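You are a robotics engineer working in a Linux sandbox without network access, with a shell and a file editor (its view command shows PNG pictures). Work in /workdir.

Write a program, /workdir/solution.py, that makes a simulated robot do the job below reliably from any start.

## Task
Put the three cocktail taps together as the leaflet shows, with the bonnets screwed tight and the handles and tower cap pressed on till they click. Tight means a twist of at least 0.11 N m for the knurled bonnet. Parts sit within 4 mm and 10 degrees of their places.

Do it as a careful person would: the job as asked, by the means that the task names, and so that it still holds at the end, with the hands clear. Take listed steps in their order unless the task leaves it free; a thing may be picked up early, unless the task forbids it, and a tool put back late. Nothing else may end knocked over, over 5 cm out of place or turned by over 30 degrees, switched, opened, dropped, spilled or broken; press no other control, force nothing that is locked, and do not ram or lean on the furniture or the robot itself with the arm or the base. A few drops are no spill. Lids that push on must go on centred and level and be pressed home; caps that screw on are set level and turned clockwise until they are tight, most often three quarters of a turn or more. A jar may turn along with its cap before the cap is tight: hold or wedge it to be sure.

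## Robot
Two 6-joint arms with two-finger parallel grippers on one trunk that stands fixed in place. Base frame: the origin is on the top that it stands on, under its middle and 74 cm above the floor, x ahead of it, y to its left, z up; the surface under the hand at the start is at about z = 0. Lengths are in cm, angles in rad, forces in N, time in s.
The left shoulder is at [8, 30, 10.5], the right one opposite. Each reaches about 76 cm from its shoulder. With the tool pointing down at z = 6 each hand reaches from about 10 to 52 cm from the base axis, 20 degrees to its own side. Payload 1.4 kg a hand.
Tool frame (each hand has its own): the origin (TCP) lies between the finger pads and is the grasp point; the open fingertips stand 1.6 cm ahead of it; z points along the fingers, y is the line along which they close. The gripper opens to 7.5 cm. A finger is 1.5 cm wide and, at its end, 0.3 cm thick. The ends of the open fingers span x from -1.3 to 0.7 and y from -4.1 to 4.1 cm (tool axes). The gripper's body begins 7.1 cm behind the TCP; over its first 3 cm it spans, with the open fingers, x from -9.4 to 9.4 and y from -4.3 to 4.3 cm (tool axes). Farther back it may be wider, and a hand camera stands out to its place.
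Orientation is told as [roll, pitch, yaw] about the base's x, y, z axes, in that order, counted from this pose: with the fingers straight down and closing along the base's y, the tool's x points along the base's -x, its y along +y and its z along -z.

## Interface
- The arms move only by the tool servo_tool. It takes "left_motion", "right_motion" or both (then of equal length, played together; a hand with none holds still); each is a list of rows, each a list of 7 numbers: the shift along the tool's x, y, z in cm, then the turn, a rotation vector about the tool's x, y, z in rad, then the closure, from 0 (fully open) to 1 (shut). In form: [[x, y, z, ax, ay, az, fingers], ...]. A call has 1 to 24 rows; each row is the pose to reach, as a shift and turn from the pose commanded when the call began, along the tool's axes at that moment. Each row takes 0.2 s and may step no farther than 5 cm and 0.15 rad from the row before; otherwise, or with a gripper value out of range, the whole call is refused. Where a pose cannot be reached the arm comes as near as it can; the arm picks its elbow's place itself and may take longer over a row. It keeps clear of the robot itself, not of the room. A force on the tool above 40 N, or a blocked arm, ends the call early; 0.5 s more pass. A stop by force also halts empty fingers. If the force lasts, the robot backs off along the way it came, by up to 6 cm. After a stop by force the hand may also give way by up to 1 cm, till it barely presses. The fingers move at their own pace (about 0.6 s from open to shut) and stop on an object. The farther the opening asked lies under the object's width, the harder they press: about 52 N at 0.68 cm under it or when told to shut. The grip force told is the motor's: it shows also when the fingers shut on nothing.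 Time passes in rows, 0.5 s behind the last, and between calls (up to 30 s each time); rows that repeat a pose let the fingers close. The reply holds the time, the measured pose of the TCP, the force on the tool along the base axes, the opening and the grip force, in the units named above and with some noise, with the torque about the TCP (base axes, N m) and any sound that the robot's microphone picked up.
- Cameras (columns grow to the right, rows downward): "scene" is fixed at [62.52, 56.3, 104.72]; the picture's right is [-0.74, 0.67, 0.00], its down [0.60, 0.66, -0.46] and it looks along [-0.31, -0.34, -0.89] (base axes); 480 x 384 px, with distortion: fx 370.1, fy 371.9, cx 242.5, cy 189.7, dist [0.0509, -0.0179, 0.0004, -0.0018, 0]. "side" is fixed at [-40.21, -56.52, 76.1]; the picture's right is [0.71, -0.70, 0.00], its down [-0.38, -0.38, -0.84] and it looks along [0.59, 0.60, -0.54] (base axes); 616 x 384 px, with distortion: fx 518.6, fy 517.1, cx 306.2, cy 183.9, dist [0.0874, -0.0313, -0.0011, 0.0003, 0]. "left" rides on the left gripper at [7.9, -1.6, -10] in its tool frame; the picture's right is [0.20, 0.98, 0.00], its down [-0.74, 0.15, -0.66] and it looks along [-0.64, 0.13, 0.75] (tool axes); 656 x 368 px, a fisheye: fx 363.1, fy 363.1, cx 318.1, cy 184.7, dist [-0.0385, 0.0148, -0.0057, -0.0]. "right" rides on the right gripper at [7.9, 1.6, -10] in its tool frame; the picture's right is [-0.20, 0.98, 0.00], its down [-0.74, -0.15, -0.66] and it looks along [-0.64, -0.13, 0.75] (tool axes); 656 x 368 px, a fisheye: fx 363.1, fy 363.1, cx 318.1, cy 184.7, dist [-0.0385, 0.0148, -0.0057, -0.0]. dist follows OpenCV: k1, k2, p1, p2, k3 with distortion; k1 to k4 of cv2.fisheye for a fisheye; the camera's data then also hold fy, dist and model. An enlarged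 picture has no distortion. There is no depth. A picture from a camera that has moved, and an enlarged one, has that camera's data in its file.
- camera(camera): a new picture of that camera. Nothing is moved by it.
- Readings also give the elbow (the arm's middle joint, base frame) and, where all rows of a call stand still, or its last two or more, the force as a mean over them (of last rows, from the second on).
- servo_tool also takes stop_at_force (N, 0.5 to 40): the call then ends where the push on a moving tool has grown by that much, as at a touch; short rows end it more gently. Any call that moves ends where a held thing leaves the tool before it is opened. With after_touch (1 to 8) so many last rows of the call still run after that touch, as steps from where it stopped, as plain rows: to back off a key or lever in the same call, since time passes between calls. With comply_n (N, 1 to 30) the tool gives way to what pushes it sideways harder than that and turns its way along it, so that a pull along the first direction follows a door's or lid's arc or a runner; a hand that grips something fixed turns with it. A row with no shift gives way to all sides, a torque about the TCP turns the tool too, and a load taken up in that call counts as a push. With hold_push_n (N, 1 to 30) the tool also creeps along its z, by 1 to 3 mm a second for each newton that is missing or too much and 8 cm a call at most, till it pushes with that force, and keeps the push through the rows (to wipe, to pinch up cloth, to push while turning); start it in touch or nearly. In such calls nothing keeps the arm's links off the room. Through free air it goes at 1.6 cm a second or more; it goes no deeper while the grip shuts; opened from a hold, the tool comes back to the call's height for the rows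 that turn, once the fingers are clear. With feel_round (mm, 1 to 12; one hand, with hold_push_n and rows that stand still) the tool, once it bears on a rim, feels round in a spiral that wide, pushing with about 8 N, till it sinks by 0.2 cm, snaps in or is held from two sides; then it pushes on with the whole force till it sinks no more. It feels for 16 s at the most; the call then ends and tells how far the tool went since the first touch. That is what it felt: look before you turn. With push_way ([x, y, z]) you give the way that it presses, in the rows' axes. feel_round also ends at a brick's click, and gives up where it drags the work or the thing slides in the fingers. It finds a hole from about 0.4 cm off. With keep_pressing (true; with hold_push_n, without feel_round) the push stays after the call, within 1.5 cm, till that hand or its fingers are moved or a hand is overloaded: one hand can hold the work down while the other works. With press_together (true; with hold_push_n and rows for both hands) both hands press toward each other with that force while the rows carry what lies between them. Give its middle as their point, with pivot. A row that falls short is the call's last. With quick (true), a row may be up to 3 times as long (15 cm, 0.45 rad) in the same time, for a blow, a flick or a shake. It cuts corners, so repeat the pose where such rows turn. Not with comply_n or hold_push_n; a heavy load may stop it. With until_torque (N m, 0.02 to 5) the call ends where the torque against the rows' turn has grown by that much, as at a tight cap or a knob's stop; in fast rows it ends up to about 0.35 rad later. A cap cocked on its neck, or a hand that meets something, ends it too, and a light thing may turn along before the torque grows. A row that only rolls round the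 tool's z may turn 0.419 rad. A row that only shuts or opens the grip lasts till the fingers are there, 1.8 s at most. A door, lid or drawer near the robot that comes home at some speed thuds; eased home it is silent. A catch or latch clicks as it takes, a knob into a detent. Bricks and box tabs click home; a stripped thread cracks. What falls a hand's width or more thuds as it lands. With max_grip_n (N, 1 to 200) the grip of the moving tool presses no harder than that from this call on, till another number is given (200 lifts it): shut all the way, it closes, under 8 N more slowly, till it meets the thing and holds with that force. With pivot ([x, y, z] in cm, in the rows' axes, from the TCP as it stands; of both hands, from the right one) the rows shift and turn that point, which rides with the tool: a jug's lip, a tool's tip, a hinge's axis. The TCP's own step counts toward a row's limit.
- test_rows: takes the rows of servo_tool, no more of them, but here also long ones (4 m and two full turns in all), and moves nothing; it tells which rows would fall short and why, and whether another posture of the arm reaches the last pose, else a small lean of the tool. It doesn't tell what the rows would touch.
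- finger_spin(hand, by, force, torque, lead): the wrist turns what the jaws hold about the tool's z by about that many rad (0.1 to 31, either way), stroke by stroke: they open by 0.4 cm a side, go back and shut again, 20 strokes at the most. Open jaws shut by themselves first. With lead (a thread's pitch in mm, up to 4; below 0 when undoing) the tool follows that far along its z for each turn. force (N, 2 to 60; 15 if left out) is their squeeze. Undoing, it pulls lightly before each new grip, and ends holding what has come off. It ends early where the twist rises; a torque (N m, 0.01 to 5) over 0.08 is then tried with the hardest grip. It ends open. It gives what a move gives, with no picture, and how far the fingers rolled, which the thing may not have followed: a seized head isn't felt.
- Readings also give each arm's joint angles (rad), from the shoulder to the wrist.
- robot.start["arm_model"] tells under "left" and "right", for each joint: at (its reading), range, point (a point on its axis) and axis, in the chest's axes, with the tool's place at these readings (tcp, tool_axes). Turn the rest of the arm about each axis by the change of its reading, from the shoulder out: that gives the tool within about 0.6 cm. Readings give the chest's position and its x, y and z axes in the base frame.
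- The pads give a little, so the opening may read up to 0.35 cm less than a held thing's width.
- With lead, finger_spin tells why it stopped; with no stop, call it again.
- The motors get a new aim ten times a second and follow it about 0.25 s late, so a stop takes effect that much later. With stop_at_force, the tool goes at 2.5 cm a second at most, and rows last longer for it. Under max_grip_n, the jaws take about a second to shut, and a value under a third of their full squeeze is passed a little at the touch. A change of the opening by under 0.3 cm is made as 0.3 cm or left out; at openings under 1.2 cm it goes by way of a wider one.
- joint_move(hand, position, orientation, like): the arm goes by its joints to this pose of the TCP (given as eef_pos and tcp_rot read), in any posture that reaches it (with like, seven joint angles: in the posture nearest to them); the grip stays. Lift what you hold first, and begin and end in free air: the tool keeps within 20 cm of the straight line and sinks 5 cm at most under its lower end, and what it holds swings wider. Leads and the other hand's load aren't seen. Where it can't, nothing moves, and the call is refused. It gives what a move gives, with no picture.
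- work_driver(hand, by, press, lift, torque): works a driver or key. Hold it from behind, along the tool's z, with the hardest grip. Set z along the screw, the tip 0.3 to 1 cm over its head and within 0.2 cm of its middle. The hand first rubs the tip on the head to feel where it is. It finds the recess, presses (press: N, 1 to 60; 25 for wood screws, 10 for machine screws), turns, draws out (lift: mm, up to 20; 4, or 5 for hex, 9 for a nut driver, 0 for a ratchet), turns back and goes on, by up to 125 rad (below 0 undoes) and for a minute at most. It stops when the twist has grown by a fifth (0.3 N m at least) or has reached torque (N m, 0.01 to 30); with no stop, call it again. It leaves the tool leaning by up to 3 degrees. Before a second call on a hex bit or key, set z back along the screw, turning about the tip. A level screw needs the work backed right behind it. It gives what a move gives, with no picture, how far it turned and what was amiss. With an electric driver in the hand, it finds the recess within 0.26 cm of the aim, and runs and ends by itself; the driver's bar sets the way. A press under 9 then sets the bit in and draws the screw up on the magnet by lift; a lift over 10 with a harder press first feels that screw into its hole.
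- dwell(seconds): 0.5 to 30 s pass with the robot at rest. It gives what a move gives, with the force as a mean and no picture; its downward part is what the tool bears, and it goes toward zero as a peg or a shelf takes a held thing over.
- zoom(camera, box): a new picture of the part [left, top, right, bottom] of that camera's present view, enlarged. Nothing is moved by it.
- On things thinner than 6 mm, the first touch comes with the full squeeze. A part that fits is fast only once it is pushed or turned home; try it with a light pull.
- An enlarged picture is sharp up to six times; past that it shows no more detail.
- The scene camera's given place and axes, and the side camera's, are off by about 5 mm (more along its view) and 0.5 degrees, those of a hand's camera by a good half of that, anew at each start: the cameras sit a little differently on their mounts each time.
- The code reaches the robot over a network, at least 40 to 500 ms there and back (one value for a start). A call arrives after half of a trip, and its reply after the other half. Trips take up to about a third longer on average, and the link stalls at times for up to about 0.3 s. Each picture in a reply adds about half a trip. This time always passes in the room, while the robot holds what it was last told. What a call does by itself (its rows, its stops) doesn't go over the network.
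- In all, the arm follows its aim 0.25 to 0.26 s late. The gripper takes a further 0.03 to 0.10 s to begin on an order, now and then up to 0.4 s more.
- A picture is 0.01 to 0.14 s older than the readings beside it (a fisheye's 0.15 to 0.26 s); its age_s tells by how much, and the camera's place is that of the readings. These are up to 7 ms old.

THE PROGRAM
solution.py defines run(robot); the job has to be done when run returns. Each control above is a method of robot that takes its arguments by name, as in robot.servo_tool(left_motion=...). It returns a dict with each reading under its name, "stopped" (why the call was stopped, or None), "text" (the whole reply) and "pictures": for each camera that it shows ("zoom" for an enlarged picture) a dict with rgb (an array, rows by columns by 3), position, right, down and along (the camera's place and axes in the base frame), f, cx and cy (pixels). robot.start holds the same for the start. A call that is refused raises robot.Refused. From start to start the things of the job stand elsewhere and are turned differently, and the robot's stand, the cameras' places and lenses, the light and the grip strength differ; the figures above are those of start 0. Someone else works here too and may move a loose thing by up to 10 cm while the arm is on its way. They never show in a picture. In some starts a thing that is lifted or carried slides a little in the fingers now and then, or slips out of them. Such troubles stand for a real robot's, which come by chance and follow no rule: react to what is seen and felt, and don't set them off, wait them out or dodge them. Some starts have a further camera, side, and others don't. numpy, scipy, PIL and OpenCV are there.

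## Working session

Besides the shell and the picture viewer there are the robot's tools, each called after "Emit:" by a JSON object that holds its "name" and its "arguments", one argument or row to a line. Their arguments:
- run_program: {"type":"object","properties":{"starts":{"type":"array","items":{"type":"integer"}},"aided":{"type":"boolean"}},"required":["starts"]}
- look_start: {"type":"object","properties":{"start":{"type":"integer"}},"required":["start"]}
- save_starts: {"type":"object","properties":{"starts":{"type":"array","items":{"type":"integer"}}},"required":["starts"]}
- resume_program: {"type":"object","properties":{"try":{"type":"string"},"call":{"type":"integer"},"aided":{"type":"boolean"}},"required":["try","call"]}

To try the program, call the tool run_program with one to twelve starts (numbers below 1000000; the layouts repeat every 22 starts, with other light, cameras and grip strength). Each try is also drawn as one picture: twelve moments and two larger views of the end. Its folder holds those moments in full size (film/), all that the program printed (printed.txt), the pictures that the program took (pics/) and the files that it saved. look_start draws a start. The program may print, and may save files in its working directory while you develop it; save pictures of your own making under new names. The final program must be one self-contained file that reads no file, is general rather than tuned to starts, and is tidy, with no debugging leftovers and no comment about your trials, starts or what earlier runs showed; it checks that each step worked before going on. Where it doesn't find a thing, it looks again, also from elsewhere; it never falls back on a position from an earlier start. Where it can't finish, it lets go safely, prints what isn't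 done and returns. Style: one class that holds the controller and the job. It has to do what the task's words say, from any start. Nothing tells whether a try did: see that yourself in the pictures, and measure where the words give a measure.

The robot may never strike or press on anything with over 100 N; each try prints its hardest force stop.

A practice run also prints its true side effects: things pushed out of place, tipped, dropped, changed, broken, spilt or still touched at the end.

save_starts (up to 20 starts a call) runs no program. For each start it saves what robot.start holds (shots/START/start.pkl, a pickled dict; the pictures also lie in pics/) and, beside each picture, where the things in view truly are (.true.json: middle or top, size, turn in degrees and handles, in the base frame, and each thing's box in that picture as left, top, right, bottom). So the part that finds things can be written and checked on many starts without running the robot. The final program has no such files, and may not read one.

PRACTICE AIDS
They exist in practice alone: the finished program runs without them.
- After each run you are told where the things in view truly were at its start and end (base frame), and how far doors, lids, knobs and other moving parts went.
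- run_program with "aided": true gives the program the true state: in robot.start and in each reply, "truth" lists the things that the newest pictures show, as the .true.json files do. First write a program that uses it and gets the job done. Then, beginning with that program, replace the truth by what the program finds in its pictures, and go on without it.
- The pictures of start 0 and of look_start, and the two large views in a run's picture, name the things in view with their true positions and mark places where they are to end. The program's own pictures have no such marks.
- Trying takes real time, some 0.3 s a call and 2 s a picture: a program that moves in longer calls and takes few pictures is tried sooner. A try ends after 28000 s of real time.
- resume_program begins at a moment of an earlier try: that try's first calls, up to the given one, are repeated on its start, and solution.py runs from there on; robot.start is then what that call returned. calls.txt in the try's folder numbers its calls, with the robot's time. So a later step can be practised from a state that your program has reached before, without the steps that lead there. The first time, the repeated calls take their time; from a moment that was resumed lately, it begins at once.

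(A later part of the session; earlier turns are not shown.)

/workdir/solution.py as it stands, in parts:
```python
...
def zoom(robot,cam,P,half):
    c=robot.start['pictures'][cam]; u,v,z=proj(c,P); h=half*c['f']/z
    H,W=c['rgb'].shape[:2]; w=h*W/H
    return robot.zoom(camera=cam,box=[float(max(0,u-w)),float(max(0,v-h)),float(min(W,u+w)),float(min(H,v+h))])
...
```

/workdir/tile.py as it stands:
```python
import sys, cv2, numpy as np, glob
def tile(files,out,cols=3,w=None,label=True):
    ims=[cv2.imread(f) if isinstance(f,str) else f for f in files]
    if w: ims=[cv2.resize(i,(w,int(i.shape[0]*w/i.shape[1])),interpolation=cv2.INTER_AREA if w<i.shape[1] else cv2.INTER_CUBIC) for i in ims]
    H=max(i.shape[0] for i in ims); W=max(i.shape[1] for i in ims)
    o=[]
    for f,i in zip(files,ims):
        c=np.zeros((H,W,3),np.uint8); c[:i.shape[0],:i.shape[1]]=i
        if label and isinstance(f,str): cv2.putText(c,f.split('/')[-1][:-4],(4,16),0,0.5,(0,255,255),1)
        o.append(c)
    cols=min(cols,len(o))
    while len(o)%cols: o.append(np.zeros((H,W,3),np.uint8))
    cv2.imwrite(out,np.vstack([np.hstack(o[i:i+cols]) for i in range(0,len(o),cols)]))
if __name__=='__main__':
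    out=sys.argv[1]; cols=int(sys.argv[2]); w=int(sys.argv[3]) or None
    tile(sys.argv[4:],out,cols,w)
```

Emit:
{"name": "run_program", "arguments": {
  "starts": [3,6,16,9],
  "aided": true
}}

```text
start 3: the program ran to its end; ended at 8 s after 10 calls; force stops 0; side effects: none; picture: runs/005_start3/film.png
truly, at the start (base frame, cm): drip tray middle [24.0, 41.8, 1.1], turned -101.0 degrees; drip grate middle [40.0, 42.8, 1.6], turned -82.0 degrees; negroni badge middle [36.8, -23.3, 4.7], turned -95.0 degrees; valve lever middle [32.2, -15.9, 2.8], turned -95.0 degrees; nylon bush middle [15.0, 5.7, 0.5], turned -51.0 degrees; spritz badge middle [36.2, -30.3, 4.7], turned -95.0 degrees; valve lever middle [31.6, -22.9, 2.8], turned -95.0 degrees; nylon bush middle [21.3, -16.3, 0.5], turned -80.0 degrees; mojito badge middle [37.4, -16.3, 4.7], turned -95.0 degrees; valve lever middle [31.1, -29.9, 2.8], turned -95.0 degrees; nylon bush middle [24.8, -28.6, 0.5], turned -57.0 degrees; tower cap middle [48.0, 25.4, 1.5], turned -95.0 degrees; knurled bonnet middle [34.0, -9.0, 1.1], turned -98.0 degrees; tap handle middle [42.6, -16.8, 5.5], turned -95.0 degrees; knurled bonnet middle [14.7, -14.8, 1.1], turned -55.0 degrees; tap handle middle [42.0, -23.7, 5.5], turned -95.0 degrees
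truly, at the end (base frame, cm): drip tray middle [24.0, 41.8, 1.1], turned -101.0 degrees; drip grate middle [40.0, 42.8, 1.6], turned -82.0 degrees; negroni badge middle [36.8, -23.3, 4.7], turned -95.0 degrees; valve lever middle [32.2, -15.9, 2.8], turned -95.0 degrees; nylon bush middle [15.0, 5.7, 0.5], turned -51.0 degrees; spritz badge middle [36.2, -30.3, 4.7], turned -95.0 degrees; valve lever middle [31.6, -22.9, 2.8], turned -95.0 degrees; nylon bush middle [21.3, -16.3, 0.5], turned -80.0 degrees; mojito badge middle [37.4, -16.3, 4.7], turned -95.0 degrees; valve lever middle [31.1, -29.9, 2.8], turned -95.0 degrees; nylon bush middle [24.8, -28.6, 0.5], turned -57.0 degrees; tower cap middle [48.0, 25.4, 1.5], turned -95.0 degrees; knurled bonnet middle [34.0, -9.0, 1.1], turned -98.0 degrees; tap handle middle [42.6, -16.8, 5.5], turned -95.0 degrees; knurled bonnet middle [14.7, -14.8, 1.1], turned -55.0 degrees; tap handle middle [42.0, -23.7, 5.5], turned -95.0 degrees
[38.60563612 10.13303895 12.        ]

start 6: the program ran to its end; ended at 8 s after 10 calls; force stops 1, the hardest at 40 N; side effects: none; picture: runs/005_start6/film.png
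truly, at the start (base frame, cm): drip tray middle [22.4, 43.2, 1.1], turned -107.0 degrees; drip grate middle [37.2, 42.0, 1.6], turned -97.0 degrees; negroni badge middle [40.6, -21.6, 4.7], turned -99.0 degrees; valve lever middle [36.5, -13.9, 2.8], turned -99.0 degrees; nylon bush middle [29.1, -11.8, 0.5], turned -92.0 degrees; spritz badge middle [39.5, -28.5, 4.7], turned -99.0 degrees; valve lever middle [35.4, -20.8, 2.8], turned -99.0 degrees; nylon bush middle [12.0, -11.4, 0.5], turned -74.0 degrees; mojito badge middle [41.7, -14.7, 4.7], turned -99.0 degrees; valve lever middle [34.4, -27.7, 2.8], turned -99.0 degrees; nylon bush middle [24.8, -26.9, 0.5], turned -80.0 degrees; tower cap middle [48.1, 35.6, 1.5], turned -78.0 degrees; knurled bonnet middle [15.3, -6.5, 1.1], turned -101.0 degrees; tap handle middle [46.8, -15.5, 5.5], turned -99.0 degrees; knurled bonnet middle [17.1, -24.2, 1.1], turned -96.0 degrees; tap handle middle [45.7, -22.4, 5.5], turned -99.0 degrees
truly, at the end (base frame, cm): drip tray middle [22.4, 43.2, 1.1], turned -107.0 degrees; drip grate middle [37.2, 42.0, 1.6], turned -97.0 degrees; negroni badge middle [40.6, -21.6, 4.7], turned -99.0 degrees; valve lever middle [36.5, -13.9, 2.8], turned -99.0 degrees; nylon bush middle [29.1, -11.8, 0.5], turned -92.0 degrees; spritz badge middle [39.5, -28.5, 4.7], turned -99.0 degrees; valve lever middle [35.4, -20.8, 2.8], turned -99.0 degrees; nylon bush middle [12.0, -11.4, 0.5], turned -74.0 degrees; mojito badge middle [41.7, -14.7, 4.7], turned -99.0 degrees; valve lever middle [34.4, -27.7, 2.8], turned -99.0 degrees; nylon bush middle [24.8, -26.9, 0.5], turned -80.0 degrees; tower cap middle [48.1, 35.6, 1.5], turned -78.0 degrees; knurled bonnet middle [15.3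, -6.5, 1.1], turned -101.0 degrees; tap handle middle [46.8, -15.5, 5.5], turned -99.0 degrees; knurled bonnet middle [17.1, -24.2, 1.1], turned -96.0 degrees; tap handle middle [45.7, -22.4, 5.5], turned -99.0 degrees
[37.53496988 11.01930284 12.        ]

start 16: the program ran to its end; ended at 7 s after 10 calls; force stops 0; side effects: none; picture: runs/005_start16/film.png
truly, at the start (base frame, cm): drip tray middle [78.7, 13.3, 1.1], turned -154.0 degrees; drip grate middle [79.1, -5.4, 1.6], turned 164.0 degrees; negroni badge middle [24.8, -10.6, 4.7], turned 179.0 degrees; valve lever middle [31.9, -5.5, 2.8], turned 179.0 degrees; nylon bush middle [34.9, 9.5, 0.5], turned -148.0 degrees; spritz badge middle [17.8, -10.5, 4.7], turned 179.0 degrees; valve lever middle [24.9, -5.4, 2.8], turned 179.0 degrees; nylon bush middle [23.0, 15.2, 0.5], turned -180.0 degrees; mojito badge middle [31.8, -10.7, 4.7], turned 179.0 degrees; valve lever middle [17.9, -5.3, 2.8], turned 179.0 degrees; nylon bush middle [10.9, 3.7, 0.5], turned -156.0 degrees; tower cap middle [69.2, -17.3, 1.5], turned -177.0 degrees; knurled bonnet middle [39.7, 17.6, 1.1], turned 177.0 degrees; tap handle middle [31.8, -15.9, 5.5], turned 179.0 degrees; knurled bonnet middle [27.5, 18.4, 1.1], turned 174.0 degrees; tap handle middle [24.8, -15.8, 5.5], turned 179.0 degrees
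truly, at the end (base frame, cm): drip tray middle [78.7, 13.3, 1.1], turned -154.0 degrees; drip grate middle [79.1, -5.4, 1.6], turned 164.0 degrees; negroni badge middle [24.8, -10.6, 4.7], turned 179.0 degrees; valve lever middle [31.9, -5.5, 2.8], turned 179.0 degrees; nylon bush middle [34.9, 9.5, 0.5], turned -148.0 degrees; spritz badge middle [17.8, -10.5, 4.7], turned 179.0 degrees; valve lever middle [24.9, -5.4, 2.8], turned 179.0 degrees; nylon bush middle [23.0, 15.2, 0.5], turned -180.0 degrees; mojito badge middle [31.8, -10.7, 4.7], turned 179.0 degrees; valve lever middle [17.9, -5.3, 2.8], turned 179.0 degrees; nylon bush middle [10.9, 3.7, 0.5], turned -156.0 degrees; tower cap middle [69.2, -17.3, 1.5], turned -177.0 degrees; knurled bonnet middle [39.7, 17.6, 1.1], turned 177.0 degrees; tap handle middle [31.8, -15.9, 5.5], turned 179.0 degrees; knurled bonnet middle [27.5, 18.4, 1.1], turned 174.0 degrees; tap handle middle [24.8, -15.8, 5.5], turned 179.0 degrees
[53.78833586 -8.08283921 12.        ]

start 9: the program ran to its end; ended at 10 s after 10 calls; force stops 0; side effects: none; picture: runs/005_start9/film.png
truly, at the start (base frame, cm): drip tray middle [79.0, 12.0, 1.1], turned -178.0 degrees; drip grate middle [78.4, -2.8, 1.6], turned -163.0 degrees; negroni badge middle [24.2, -18.6, 4.7], turned 164.0 degrees; valve lever middle [32.3, -15.6, 2.8], turned 164.0 degrees; nylon bush middle [45.8, 19.6, 0.5], turned 176.0 degrees; spritz badge middle [17.4, -16.7, 4.7], turned 164.0 degrees; valve lever middle [25.6, -13.6, 2.8], turned 164.0 degrees; nylon bush middle [19.5, 6.8, 0.5], turned -147.0 degrees; mojito badge middle [30.9, -20.6, 4.7], turned 164.0 degrees; valve lever middle [18.9, -11.7, 2.8],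 turned 164.0 degrees; nylon bush middle [26.5, -1.7, 0.5], turned -144.0 degrees; tower cap middle [70.6, -17.1, 1.5], turned 176.0 degrees; knurled bonnet middle [21.7, -1.9, 1.1], turned -154.0 degrees; tap handle middle [29.4, -25.6, 5.5], turned 164.0 degrees; knurled bonnet middle [23.0, 15.6, 1.1], turned -168.0 degrees; tap handle middle [22.7, -23.6, 5.5], turned 164.0 degrees
truly, at the end (base frame, cm): drip tray middle [79.0, 12.0, 1.1], turned -178.0 degrees; drip grate middle [78.4, -2.8, 1.6], turned -163.0 degrees; negroni badge middle [24.2, -18.6, 4.7], turned 164.0 degrees; valve lever middle [32.3, -15.6, 2.8], turned 164.0 degrees; nylon bush middle [45.8, 19.6, 0.5], turned 176.0 degrees; spritz badge middle [17.4, -16.7, 4.7], turned 164.0 degrees; valve lever middle [25.6, -13.6, 2.8], turned 164.0 degrees; nylon bush middle [19.5, 6.8, 0.5], turned -147.0 degrees; mojito badge middle [30.9, -20.6, 4.7], turned 164.0 degrees; valve lever middle [18.9, -11.7, 2.8], turned 164.0 degrees; nylon bush middle [26.5, -1.7, 0.5], turned -144.0 degrees; tower cap middle [70.6, -17.1, 1.5], turned 176.0 degrees; knurled bonnet middle [21.7, -1.9, 1.1], turned -154.0 degrees; tap handle middle [29.4, -25.6, 5.5], turned 164.0 degrees; knurled bonnet middle [23.0, 15.6, 1.1], turned -168.0 degrees; tap handle middle [22.7, -23.6, 5.5], turned 164.0 degrees
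[ 54.2194215  -11.03643263  12.        ]
```

```bash
cd /workdir; cat > survey2.py <<'E'
import pickle, json, glob, numpy as np
for s in range(20):
    th={}
    for f in glob.glob(f'shots/{s}/pics/*.true.json'):
        for t in json.load(open(f))['things']: th[(t['name'],tuple(t['centre']))]=t
    def g(n): return [(*k[1][:2],th[k]['yaw']) if n in('drip tray','drip grate','negroni badge') else k[1][:2] for k in th if k[0]==n]
    print(s,'tray',*g('drip tray'),'grate',*g('drip grate'),'cap',*g('tower cap'),'rack',*g('negroni badge'),'bush',*g('nylon bush'),'bon',*g('knurled bonnet'))
E
python3 survey2.py; cat runs/005_start6/calls.txt
```

```text
0 tray (20.8, 38.8, -96.0) grate (36.8, 38.4, -93.0) cap (47.0, 30.5) rack (45.1, -16.4, -86.0) bush (10.6, 6.1) (11.7, -4.3) (13.5, -18.1) bon (30.3, -15.0) (15.4, -22.5)
1 tray (25.0, 42.5, -92.0) grate (43.2, 40.5, -103.0) cap (49.5, 19.2) rack (37.9, -17.5, -88.0) bush (13.6, 2.5) (21.4, -7.7) (25.6, -16.0) bon (16.0, -5.1) (15.4, -21.6)
2 tray (21.2, 13.6, -124.0) grate (38.3, 21.1, -93.0) cap (48.3, 13.6) rack (44.9, -36.9, -90.0) bush (25.0, -28.4) (18.2, -28.8) (34.0, -49.8) bon (29.6, -27.4) (16.2, -41.3)
3 tray (24.0, 41.8, -101.0) grate (40.0, 42.8, -82.0) cap (48.0, 25.4) rack (36.8, -23.3, -95.0) bush (15.0, 5.7) (21.3, -16.3) (24.8, -28.6) bon (34.0, -9.0) (14.7, -14.8)
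4 tray (23.4, 39.0, -94.0) grate (38.4, 44.4, -82.0) cap (48.9, 32.9) rack (39.2, -20.4, -93.0) bush (25.0, -6.1) (26.0, -19.4) (25.6, -29.6) bon (10.8, -2.1) (20.5, -12.1)
5 tray (23.3, 41.3, -73.0) grate (38.5, 38.5, -90.0) cap (47.0, 30.5) rack (43.2, -21.4, -99.0) bush (26.3, -7.2) (19.8, -16.5) (16.9, -20.3) bon (30.2, -18.3) (12.2, -14.1)
6 tray (22.4, 43.2, -107.0) grate (37.2, 42.0, -97.0) cap (48.1, 35.6) rack (40.6, -21.6, -99.0) bush (29.1, -11.8) (12.0, -11.4) (24.8, -26.9) bon (15.3, -6.5) (17.1, -24.2)
7 tray (26.6, 44.8, -91.0) grate (37.6, 39.5, -92.0) cap (47.0, 30.5) rack (39.0, -18.0, -69.0) bush (14.9, 3.8) (14.1, -4.9) (18.6, -30.1) bon (16.8, -13.5) (24.1, -21.7)
8 tray (21.4, 38.6, -85.0) grate (34.0, 43.0, -82.0) cap (47.2, 32.4) rack (41.2, -22.6, -58.0) bush (13.0, -0.4) (13.7, -11.8) (17.2, -22.4) bon (16.4, -6.3) (19.1, -15.1)
9 tray (79.0, 12.0, -178.0) grate (78.4, -2.8, -163.0) cap (70.6, -17.1) rack (24.2, -18.6, 164.0) bush (45.8, 19.6) (19.5, 6.8) (26.5, -1.7) bon (21.7, -1.9) (23.0, 15.6)
10 tray (19.7, 12.4, -113.0) grate (37.7, 22.4, -84.0) cap (49.0, 13.7) rack (41.5, -36.2, -88.0) bush (21.6, -30.7) (19.9, -38.7) (34.7, -50.6) bon (13.2, -19.5) (28.6, -37.2)
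11 tray (24.8, 40.0, -79.0) grate (37.9, 38.0, -89.0) cap (47.7, 33.0) rack (36.5, -20.6, -100.0) bush (12.0, 0.6) (20.2, -20.5) (14.5, -24.0) bon (17.4, -9.6) (10.3, -9.0)
12 tray (23.4, 39.4, -103.0) grate (38.3, 37.6, -93.0) cap (47.3, 34.5) rack (48.0, -17.8, -107.0) bush (23.1, -8.8) (29.6, -10.3) (23.5, -27.6) bon (16.4, -5.3) (15.5, -22.5)
13 tray (23.0, 32.5, -103.0) grate (36.9, 29.2, -93.0) cap (47.0, 20.5) rack (45.3, -27.9, -67.0) bush (15.2, -13.1) (22.8, -31.3) (26.5, -37.2) bon (10.5, -14.5) (16.4, -30.7)
14 tray (23.4, 43.1, -89.0) grate (37.2, 42.6, -89.0) cap (47.5, 31.7) rack (40.6, -17.9, -106.0) bush (13.3, 0.9) (25.3, -7.1) (17.8, -27.8) bon (13.2, -4.5) (16.4, -12.7)
15 tray (21.7, 40.7, -91.0) grate (36.5, 40.4, -102.0) cap (48.3, 32.7) rack (46.2, -18.5, -106.0) bush (18.7, -8.4) (18.9, -15.0) (28.9, -24.8) bon (10.7, -8.7) (32.7, -14.4)
16 tray (78.7, 13.3, -154.0) grate (79.1, -5.4, 164.0) cap (69.2, -17.3) rack (24.8, -10.6, 179.0) bush (34.9, 9.5) (23.0, 15.2) (10.9, 3.7) bon (39.7, 17.6) (27.5, 18.4)
17 tray (22.1, 31.7, -73.0) grate (36.6, 27.9, -92.0) cap (47.5, 19.7) rack (46.2, -29.4, -102.0) bush (16.0, -8.1) (17.4, -23.1) (14.2, -32.3) bon (10.9, -16.1) (29.6, -22.1)
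18 tray (23.3, 43.0, -77.0) grate (42.0, 43.8, -70.0) cap (47.4, 26.8) rack (37.7, -19.0, -73.0) bush (12.1, 3.1) (12.0, -15.4) (19.3, -18.6) bon (17.4, 0.4) (19.1, -24.4)
19 tray (20.1, 42.0, -101.0) grate (36.3, 39.8, -99.0) cap (47.6, 28.9) rack (42.2, -17.9, -103.0) bush (25.7, -6.6) (28.4, -15.8) (26.4, -32.6) bon (15.0, -1.8) (19.0, -10.2)
1 3.4 s servo_tool
2 6.8 s servo_tool
3 6.8 s camera
4 6.9 s zoom
5 7.0 s zoom
6 7.1 s zoom
7 7.2 s camera
8 7.3 s zoom
9 7.5 s zoom
10 7.6 s zoom
```

View /workdir/view/m3.png

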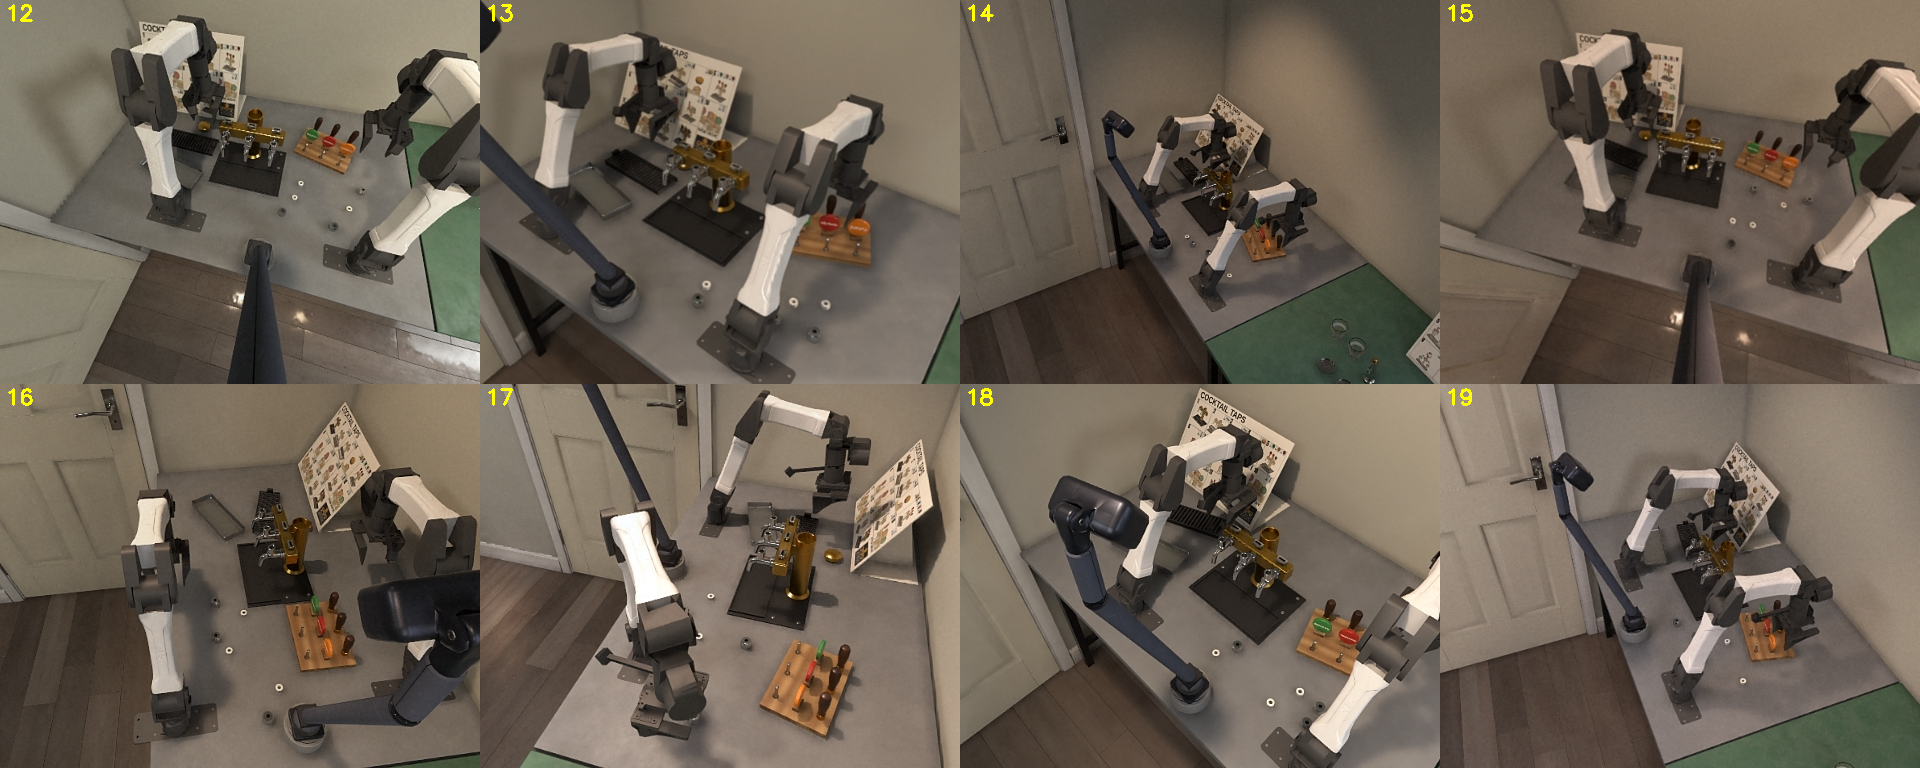

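View /workdir/runs/005_start6/film.png

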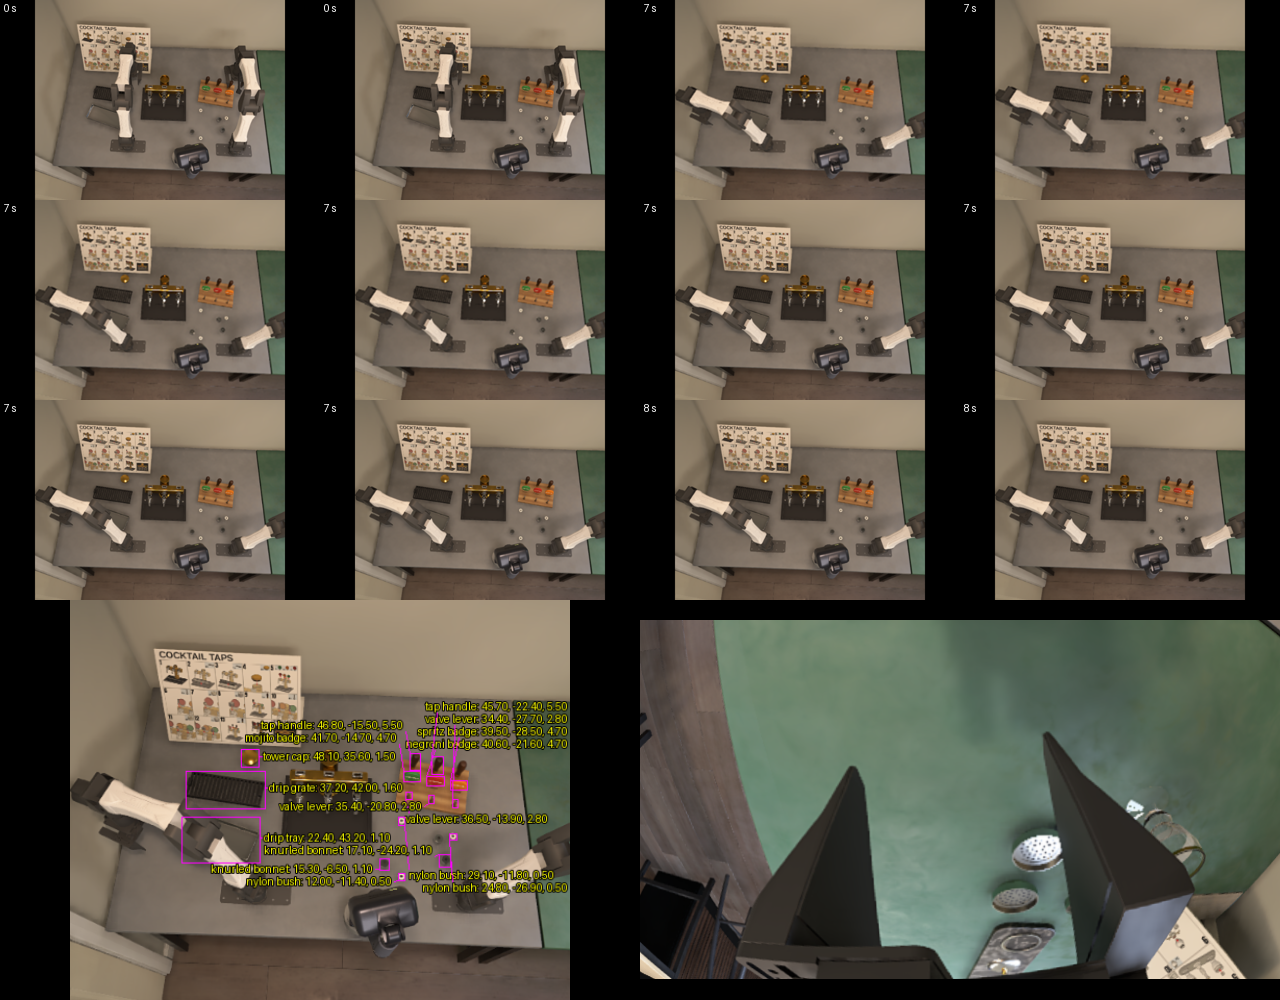

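```bash
cd /workdir; ls runs; python3 tile.py view/a.png 3 660 runs/005_start{3,6}/pics/00[45]_zoom.png runs/005_start3/pics/00[89]_zoom.png; python3 tile.py view/b.png 3 660 runs/005_start{9,16}/pics/00[45]_zoom.png runs/005_start{9,6}/pics/009_zoom.png
```

```text
002_start1
003_start0
004_start6
005_start16
005_start3
005_start6
005_start9
```

View /workdir/view/a.png

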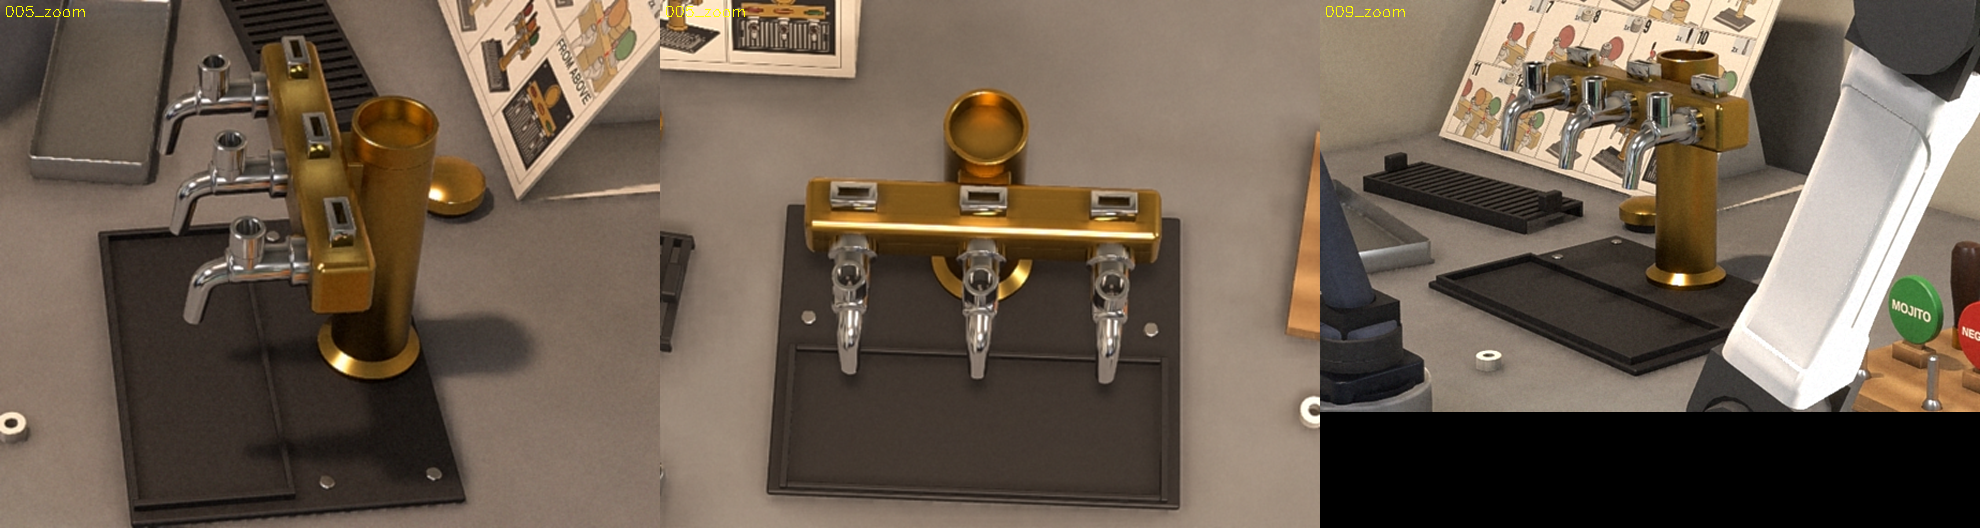

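View /workdir/view/b.png

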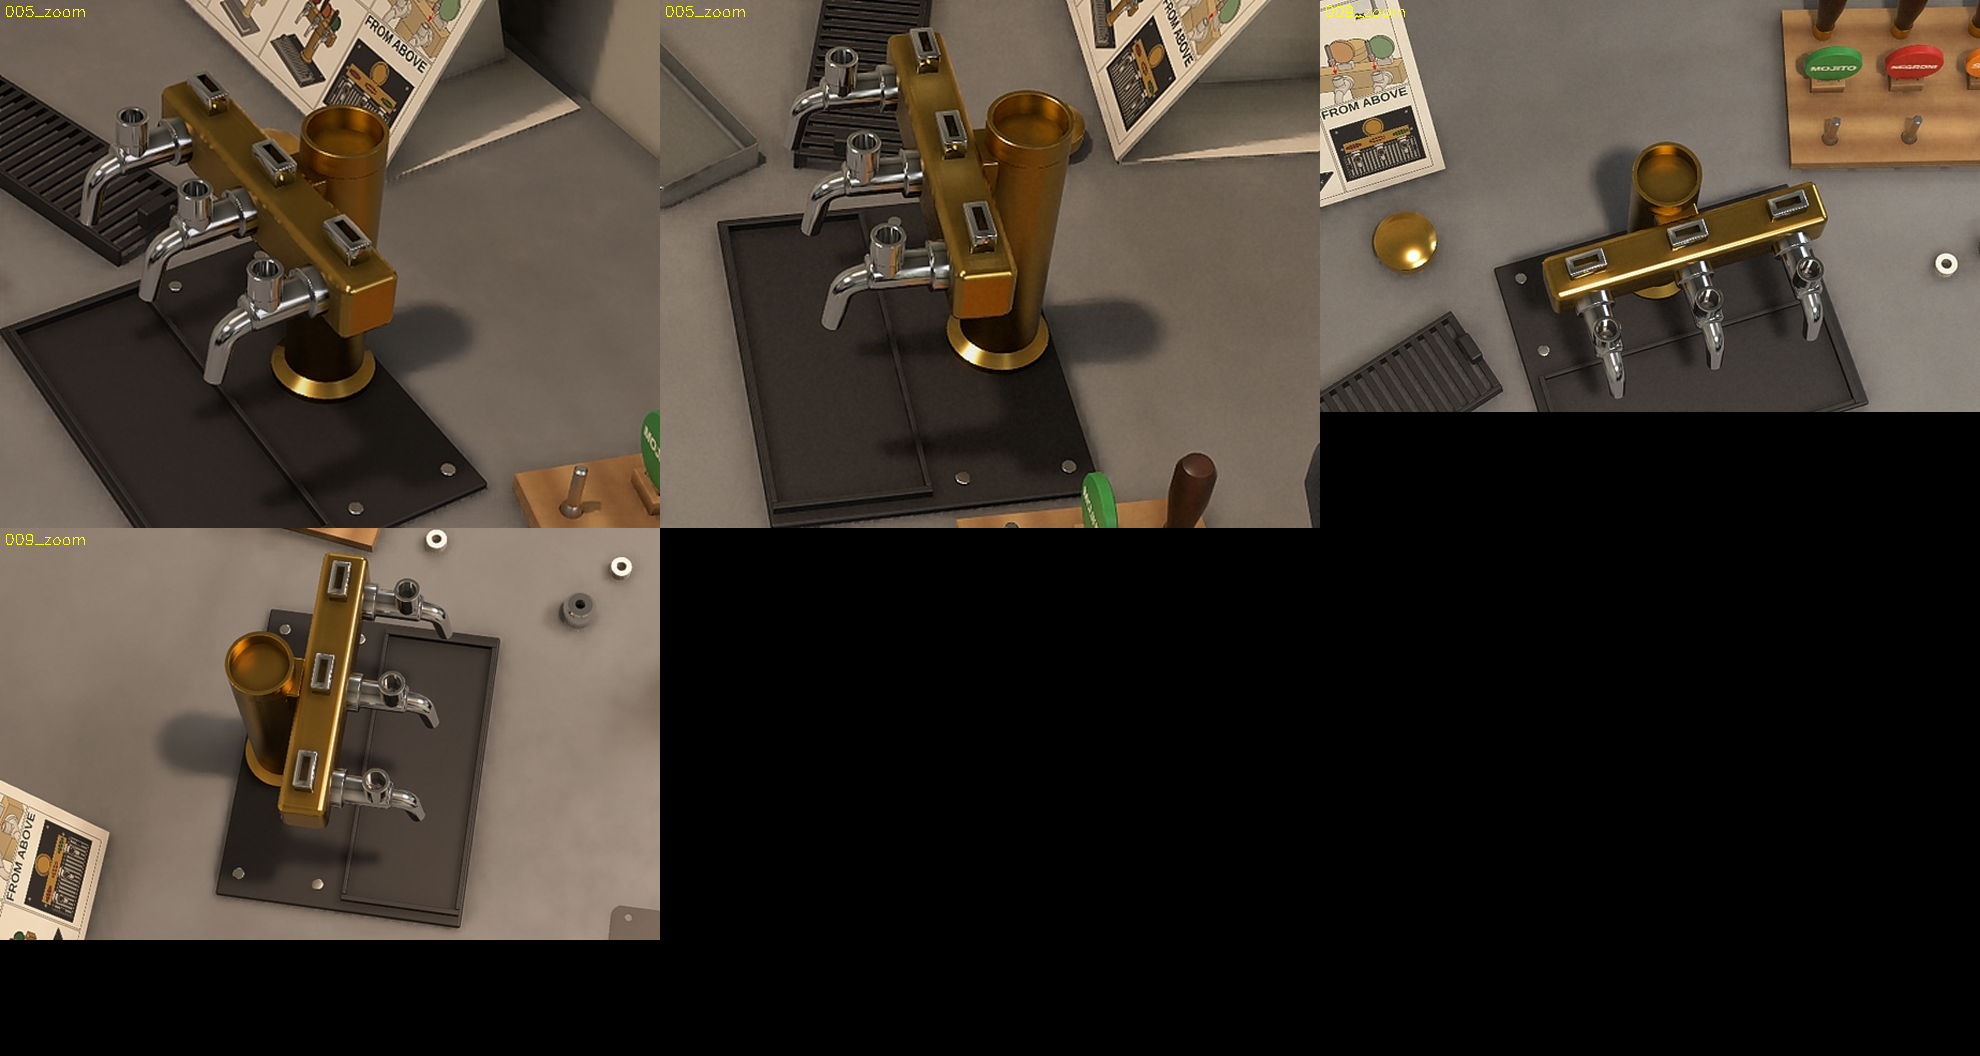

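```bash
cd /workdir; cat > ba0.py <<'E'
import numpy as np, json
from scipy.optimize import least_squares
from scipy.spatial.transform import Rotation as Rot
S1,S2=660/480,660/616
obs=[(3,'005',(0,0),S1,dict(fL=(214,62),fM=(230,139),fR=(246,227),sL=(296,51),sM=(317,129),sR=(338,214),col=(395,121),wFR=(327,482),wBR=(434,473),wFL=(273,237),cFL=(98,231),cBR=(465,498),pL=(164,152),pM=(176,232),pR=(191,320))),
(6,'005',(660,0),S1,dict(fL=(849,273),fM=(980,277),fR=(1111,281),sL=(853,191),sM=(983,195),sR=(1113,199),col=(986,126),wFL=(808,317),wFR=(1151,329),cFL=(767,492),cFR=(1179,506),cBL=(787,205),pL=(849,372),pM=(977,376),pR=(1106,380))),
(3,'009',(1320,0),S2,dict(fL=(1535,63),fM=(1595,78),fR=(1660,95),sL=(1582,49),sM=(1642,62),sR=(1709,77),col=(1689,56),wFL=(1557,257),wBL=(1616,241),cFL=(1429,283),cFR=(1635,370),pL=(1506,149),pM=(1565,168),pR=(1630,188))),
(9,'005',(0,0),S1,dict(fL=(132,117),fM=(195,190),fR=(262,268),sL=(208,87),sM=(274,155),sR=(347,232),col=(344,130),wFL=(175,286),wFR=(356,508),wBR=(448,469),cFL=(0,331),cBR=(487,485))),
(16,'005',(660,0),S1,dict(fL=(841,57),fM=(863,141),fR=(887,235),sL=(924,42),sM=(950,126),sR=(979,219),col=(1029,116),wFL=(894,222),wFR=(963,478),wBR=(1069,466),cFL=(717,221))),
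(9,'009',(1320,0),S2,dict(fL=(1607,330),fM=(1709,299),fR=(1810,269),sL=(1586,261),sM=(1687,231),sR=(1788,202),col=(1667,173),wFL=(1544,351),wBL=(1521,279),cBL=(1495,268),cFR=(1867,404))),
(6,'009',(0,528),S2,dict(fL=(377,781),fM=(392,684),fR=(407,589),sL=(305,769),sM=(322,671),sR=(340,578),col=(259,663),wFL=(318,884),wBL=(238,873),wBR=(285,629),wFR=(362,639),cBL=(216,894),cFL=(461,927),cFR=(500,639),cBR=(270,609)))]
names='sp fx fz sx sz colz wFx wBx wy wz cFx cBx cy px pz'.split()
x0=[8,-9,16,-4,16,17,-5,2,11,.6,-17,3,13,-12,11]
def model(p):
    d=dict(zip(names,p)); M={'col':(0,0,d['colz'])}
    for k,s in zip('LMR',(1,0,-1)):
        M['f'+k]=(d['fx'],s*d['sp'],d['fz']); M['s'+k]=(d['sx'],s*d['sp'],d['sz']); M['p'+k]=(d['px'],s*d['sp'],d['pz'])
    for k,s in zip('LR',(1,-1)):
        for a in 'FB':
            M['w'+a+k]=(d['w'+a+'x'],s*d['wy'],d['wz']); M['c'+a+k]=(d['c'+a+'x'],s*d['cy'],d['wz']-.15)
    return M
starts=[3,6,9,16]; T0=[[42,10,0],[42,11,0],[54,-14,-1.4],[54,-12,-1.5]]
def res(x):
    M=model(x[:15]); T=x[15:27].reshape(4,3); C=x[27:].reshape(-1,6); r=[]
    for i,(s,f,off,sc,pts) in enumerate(obs):
        c=json.load(open(f'runs/005_start{s}/pics/{f}_zoom.json')); t=T[starts.index(s)]
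        Rc=Rot.from_rotvec(C[i,3:]).as_matrix()@np.array([c['right'],c['down'],c['along']]).T
        for k,uv in pts.items():
            P=Rot.from_euler('z',t[2]).apply(M[k])+[t[0],t[1],0]
            d=Rc.T@(P-c['position']-C[i,:3])
            r+=list(np.array([c['cx'],c['cy']])+c['f']*d[:2]/d[2]-((np.array(uv)-off+.5)/sc-.5))
        r+=list(C[i,:3]/.5)+list(C[i,3:]/.006)
    r.append((x[9]-.6)/.1)
    return np.array(r)
s=least_squares(res,np.r_[x0,np.ravel(T0),np.zeros(42)],loss='soft_l1')
print(dict(zip(names,s.x.round(2).tolist()))); print(s.x[15:27].reshape(4,3).round(3)); print(s.x[27:].reshape(-1,6).round(3)); print(np.std(s.fun))
E
python3 ba0.py; python3 tile.py view/a.png 3 660 runs/005_start{3,6,9,16}/pics/006_zoom.png runs/005_start{3,9}/pics/010_zoom.png
```

```text
{'sp': 7.8, 'fx': -10.0, 'fz': 19.34, 'sx': -4.78, 'sz': 19.88, 'colz': 19.97, 'wFx': -4.83, 'wBx': 2.02, 'wy': 11.5, 'wz': 0.61, 'cFx': -17.3, 'cBx': 3.63, 'cy': 13.41, 'px': -13.18, 'pz': 12.35}
[[ 3.9554e+01  1.0801e+01  2.0000e-03]
 [ 3.9101e+01  1.0831e+01  3.0000e-03]
 [ 5.0452e+01 -9.3360e+00 -1.5740e+00]
 [ 5.0490e+01 -8.8190e+00 -1.5690e+00]]
[[ 0.652  0.25   0.519  0.003  0.    -0.001]
 [ 0.057 -0.099 -0.043 -0.003 -0.004 -0.004]
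 [-0.652 -0.25  -0.145  0.002  0.002  0.001]
 [ 0.331  0.165 -0.78   0.003 -0.009  0.002]
 [-0.     0.     0.126  0.005  0.004 -0.   ]
 [-0.331 -0.165 -0.078 -0.004  0.004  0.001]
 [-0.057  0.099  0.005  0.002 -0.     0.002]]
0.6965889213138904
```

View /workdir/view/a.png

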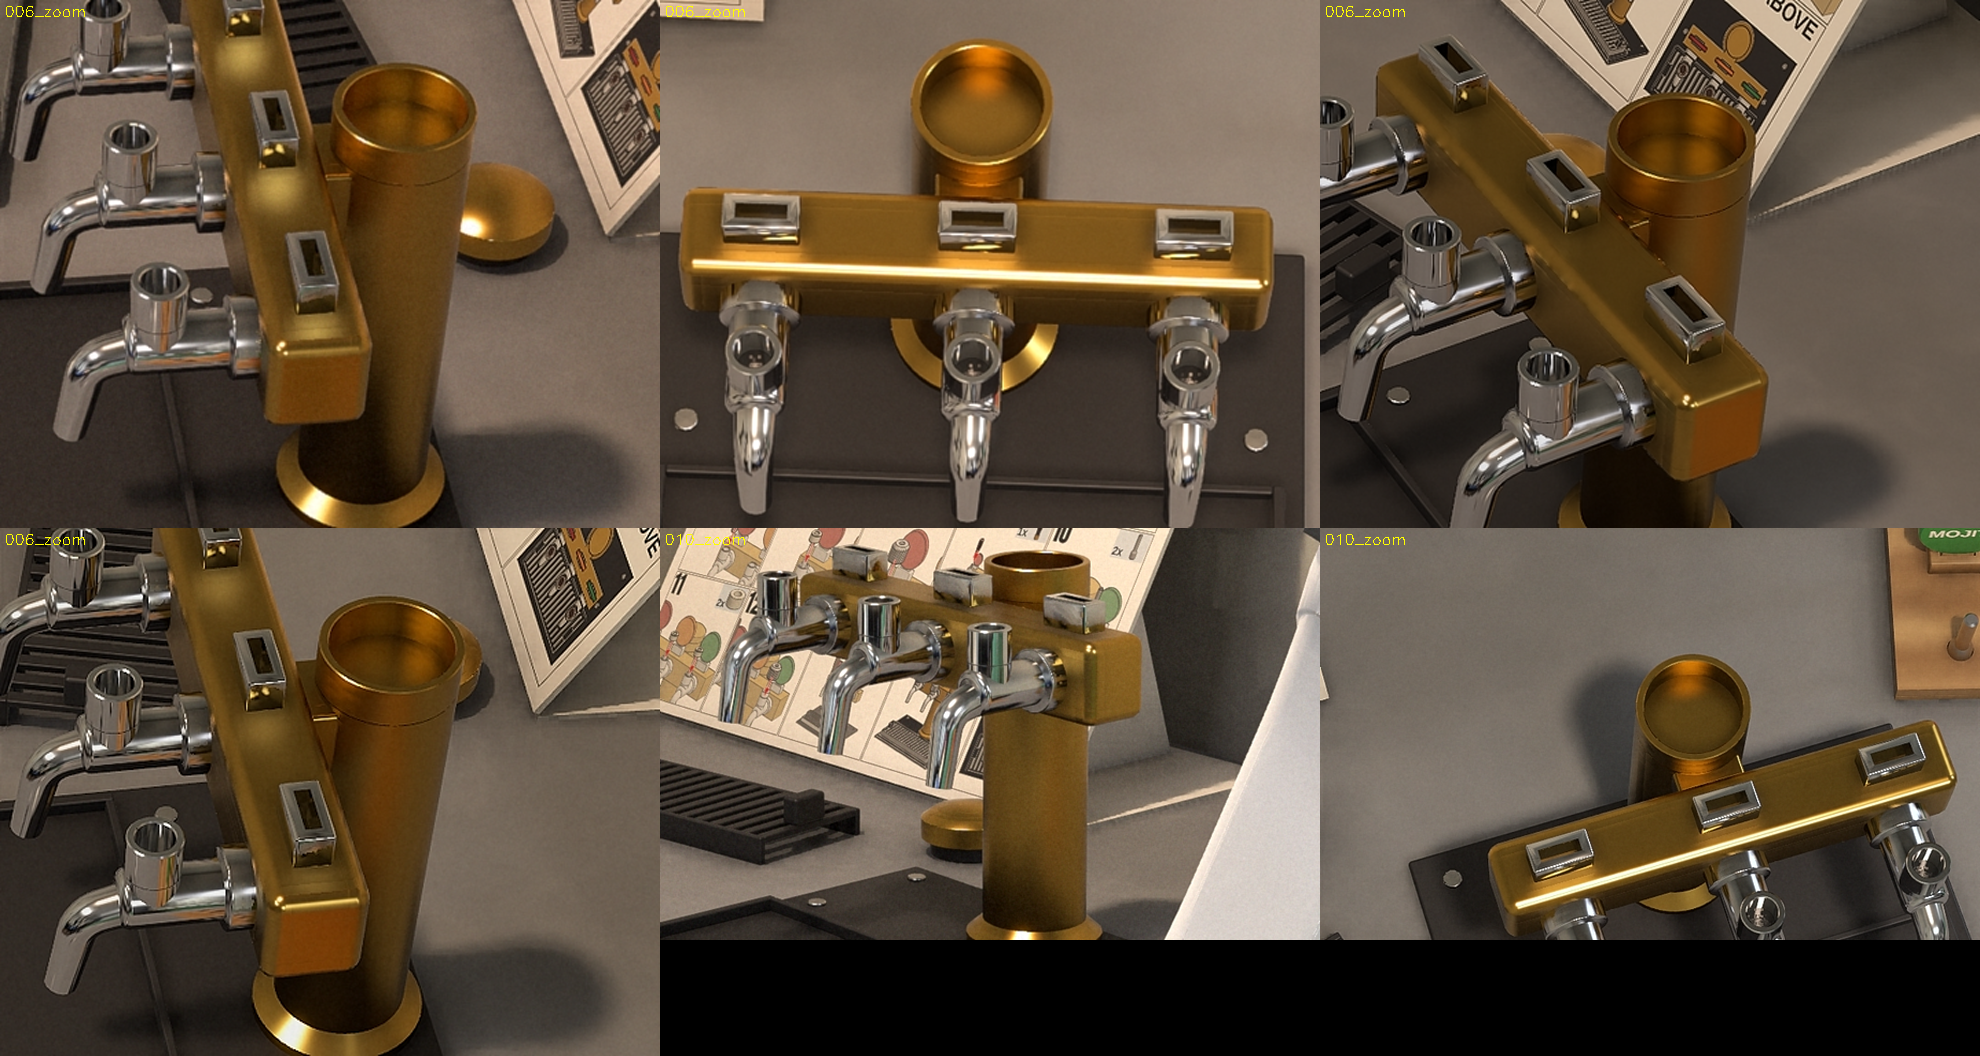

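```bash
cd /workdir; cat > lib0.py <<'E'
import numpy as np, cv2, pickle, time
from scipy.spatial.transform import Rotation as Rot
R0=np.diag([-1.,1.,-1.])
def rpy2R(r): return Rot.from_euler('xyz',r).as_matrix()@R0
def R2rpy(R): return Rot.from_matrix(R@R0.T).as_euler('xyz')
def TY(tilt,yaw): return rpy2R([0,-np.radians(tilt),np.radians(yaw)])
LOG=[]
def save(): pickle.dump(LOG,open('log.pkl','wb'))
class Arm:
    def __init__(s,robot,h):
        s.r=robot; s.h=h; st=robot.start
        s.p=np.array(st[h+'_eef_pos'],float); s.R=rpy2R(st[h+'_tcp_rot']); s.g=0.; s.last=st
    def go(s,p=None,R=None,g=None,step=3.,hold=0,**kw):
        p=s.p if p is None else np.array(p,float); R=s.R if R is None else R
        g=s.g if g is None else g
        while True:
            d=s.R.T@(p-s.p); w=Rot.from_matrix(s.R.T@R).as_rotvec()
            n=max(1,int(np.ceil(max(np.linalg.norm(d)/step,np.linalg.norm(w)/0.14))))
            m=min(n,24-hold)
            rows=[[*(d*k/n),*(w*k/n),g] for k in range(1,m+1)]
            rows+=[rows[-1]]*hold
            rows=[[float(x) for x in r] for r in rows]
            s.last=s.r.servo_tool(**{s.h+'_motion':rows},**kw)
            s.p=s.p+s.R@(d*m/n); s.R=s.R@Rot.from_rotvec(w*m/n).as_matrix(); s.g=g
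            if m==n or s.last['stopped']: return s.last
    def rep(s,tag=''):
        r=s.last; h=s.h
        e=np.array(r[h+'_eef_pos'])-s.p; w=Rot.from_matrix(rpy2R(r[h+'_tcp_rot'])@s.R.T).as_rotvec()
        print(tag,h[0],'t',r['t'],'cmd',s.p.round(2),'err',e.round(2),np.degrees(w).round(1),'F',r[h+'_wrist_force'],'T',r[h+'_ft_torque'],'w',r[h+'_width'],r['stopped'] or '',[k for k in r if 'reach' in k] or '')
    def snap(s,box=None,tag='',cam=None):
        cam=cam or s.h
        r=s.r.camera(camera=cam) if box is None else s.r.zoom(camera=cam,box=[float(b) for b in box])
        pic=r['pictures'][cam if box is None else 'zoom']
        LOG.append(dict(tag=tag,h=s.h,cam=cam,pic=pic,read={k:v for k,v in s.last.items() if k not in('pictures',)},truth=r.get('truth')))
        return pic
E
cat lib0.py > solution.py; cat >> solution.py <<'E'
def run(robot):
    t0=time.time()
    L=Arm(robot,'left'); R=Arm(robot,'right')
    R.go([32,-30,22],TY(30,0)); R.rep()
    L.go([30,34,22],TY(25,0)); L.rep()
    L.go([28,30,30],TY(35,-10)); L.rep()
    for p,t,y in [([28,16,30],35,-20),([26,11,27],35,-30),([29,3,26],45,-30),([29,11,25],45,-10),([29,18.6,25],45,0),([29,18.6,25],25,0),([29,18.6,25],25,-40),([30,22,30],35,-60),([36,11,29],40,-30),([30,11,33],45,-30)]:
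        L.go(p,TY(t,y),hold=2); L.rep(); L.snap([110,0,530,368],'w')
    L.go([28,30,30],TY(35,-10)); L.go([30,34,22],TY(25,0))
    R.go([30,-12,30],TY(45,30))
    for p,t,y in [([29,3,26],45,45),([29,11,25],45,50),([29,18.6,25],55,50),([29,3,25],30,20),([34,3,29],45,20),([29,11,25],45,20)]:
        R.go(p,TY(t,y),hold=2); R.rep(); R.snap([110,0,530,368],'w')
    R.go([29,11,27],TY(45,50)); R.rep()
    for ax in range(3):
        for d in (.1,.1,.1,.1,.2,.2,-.1,-.1,-.1,-.1,-.2,-.2):
            R.go(R.p+np.eye(3)[ax]*d); R.rep('step')
    save(); print(time.time()-t0)
E
```

```text
(no output)
```

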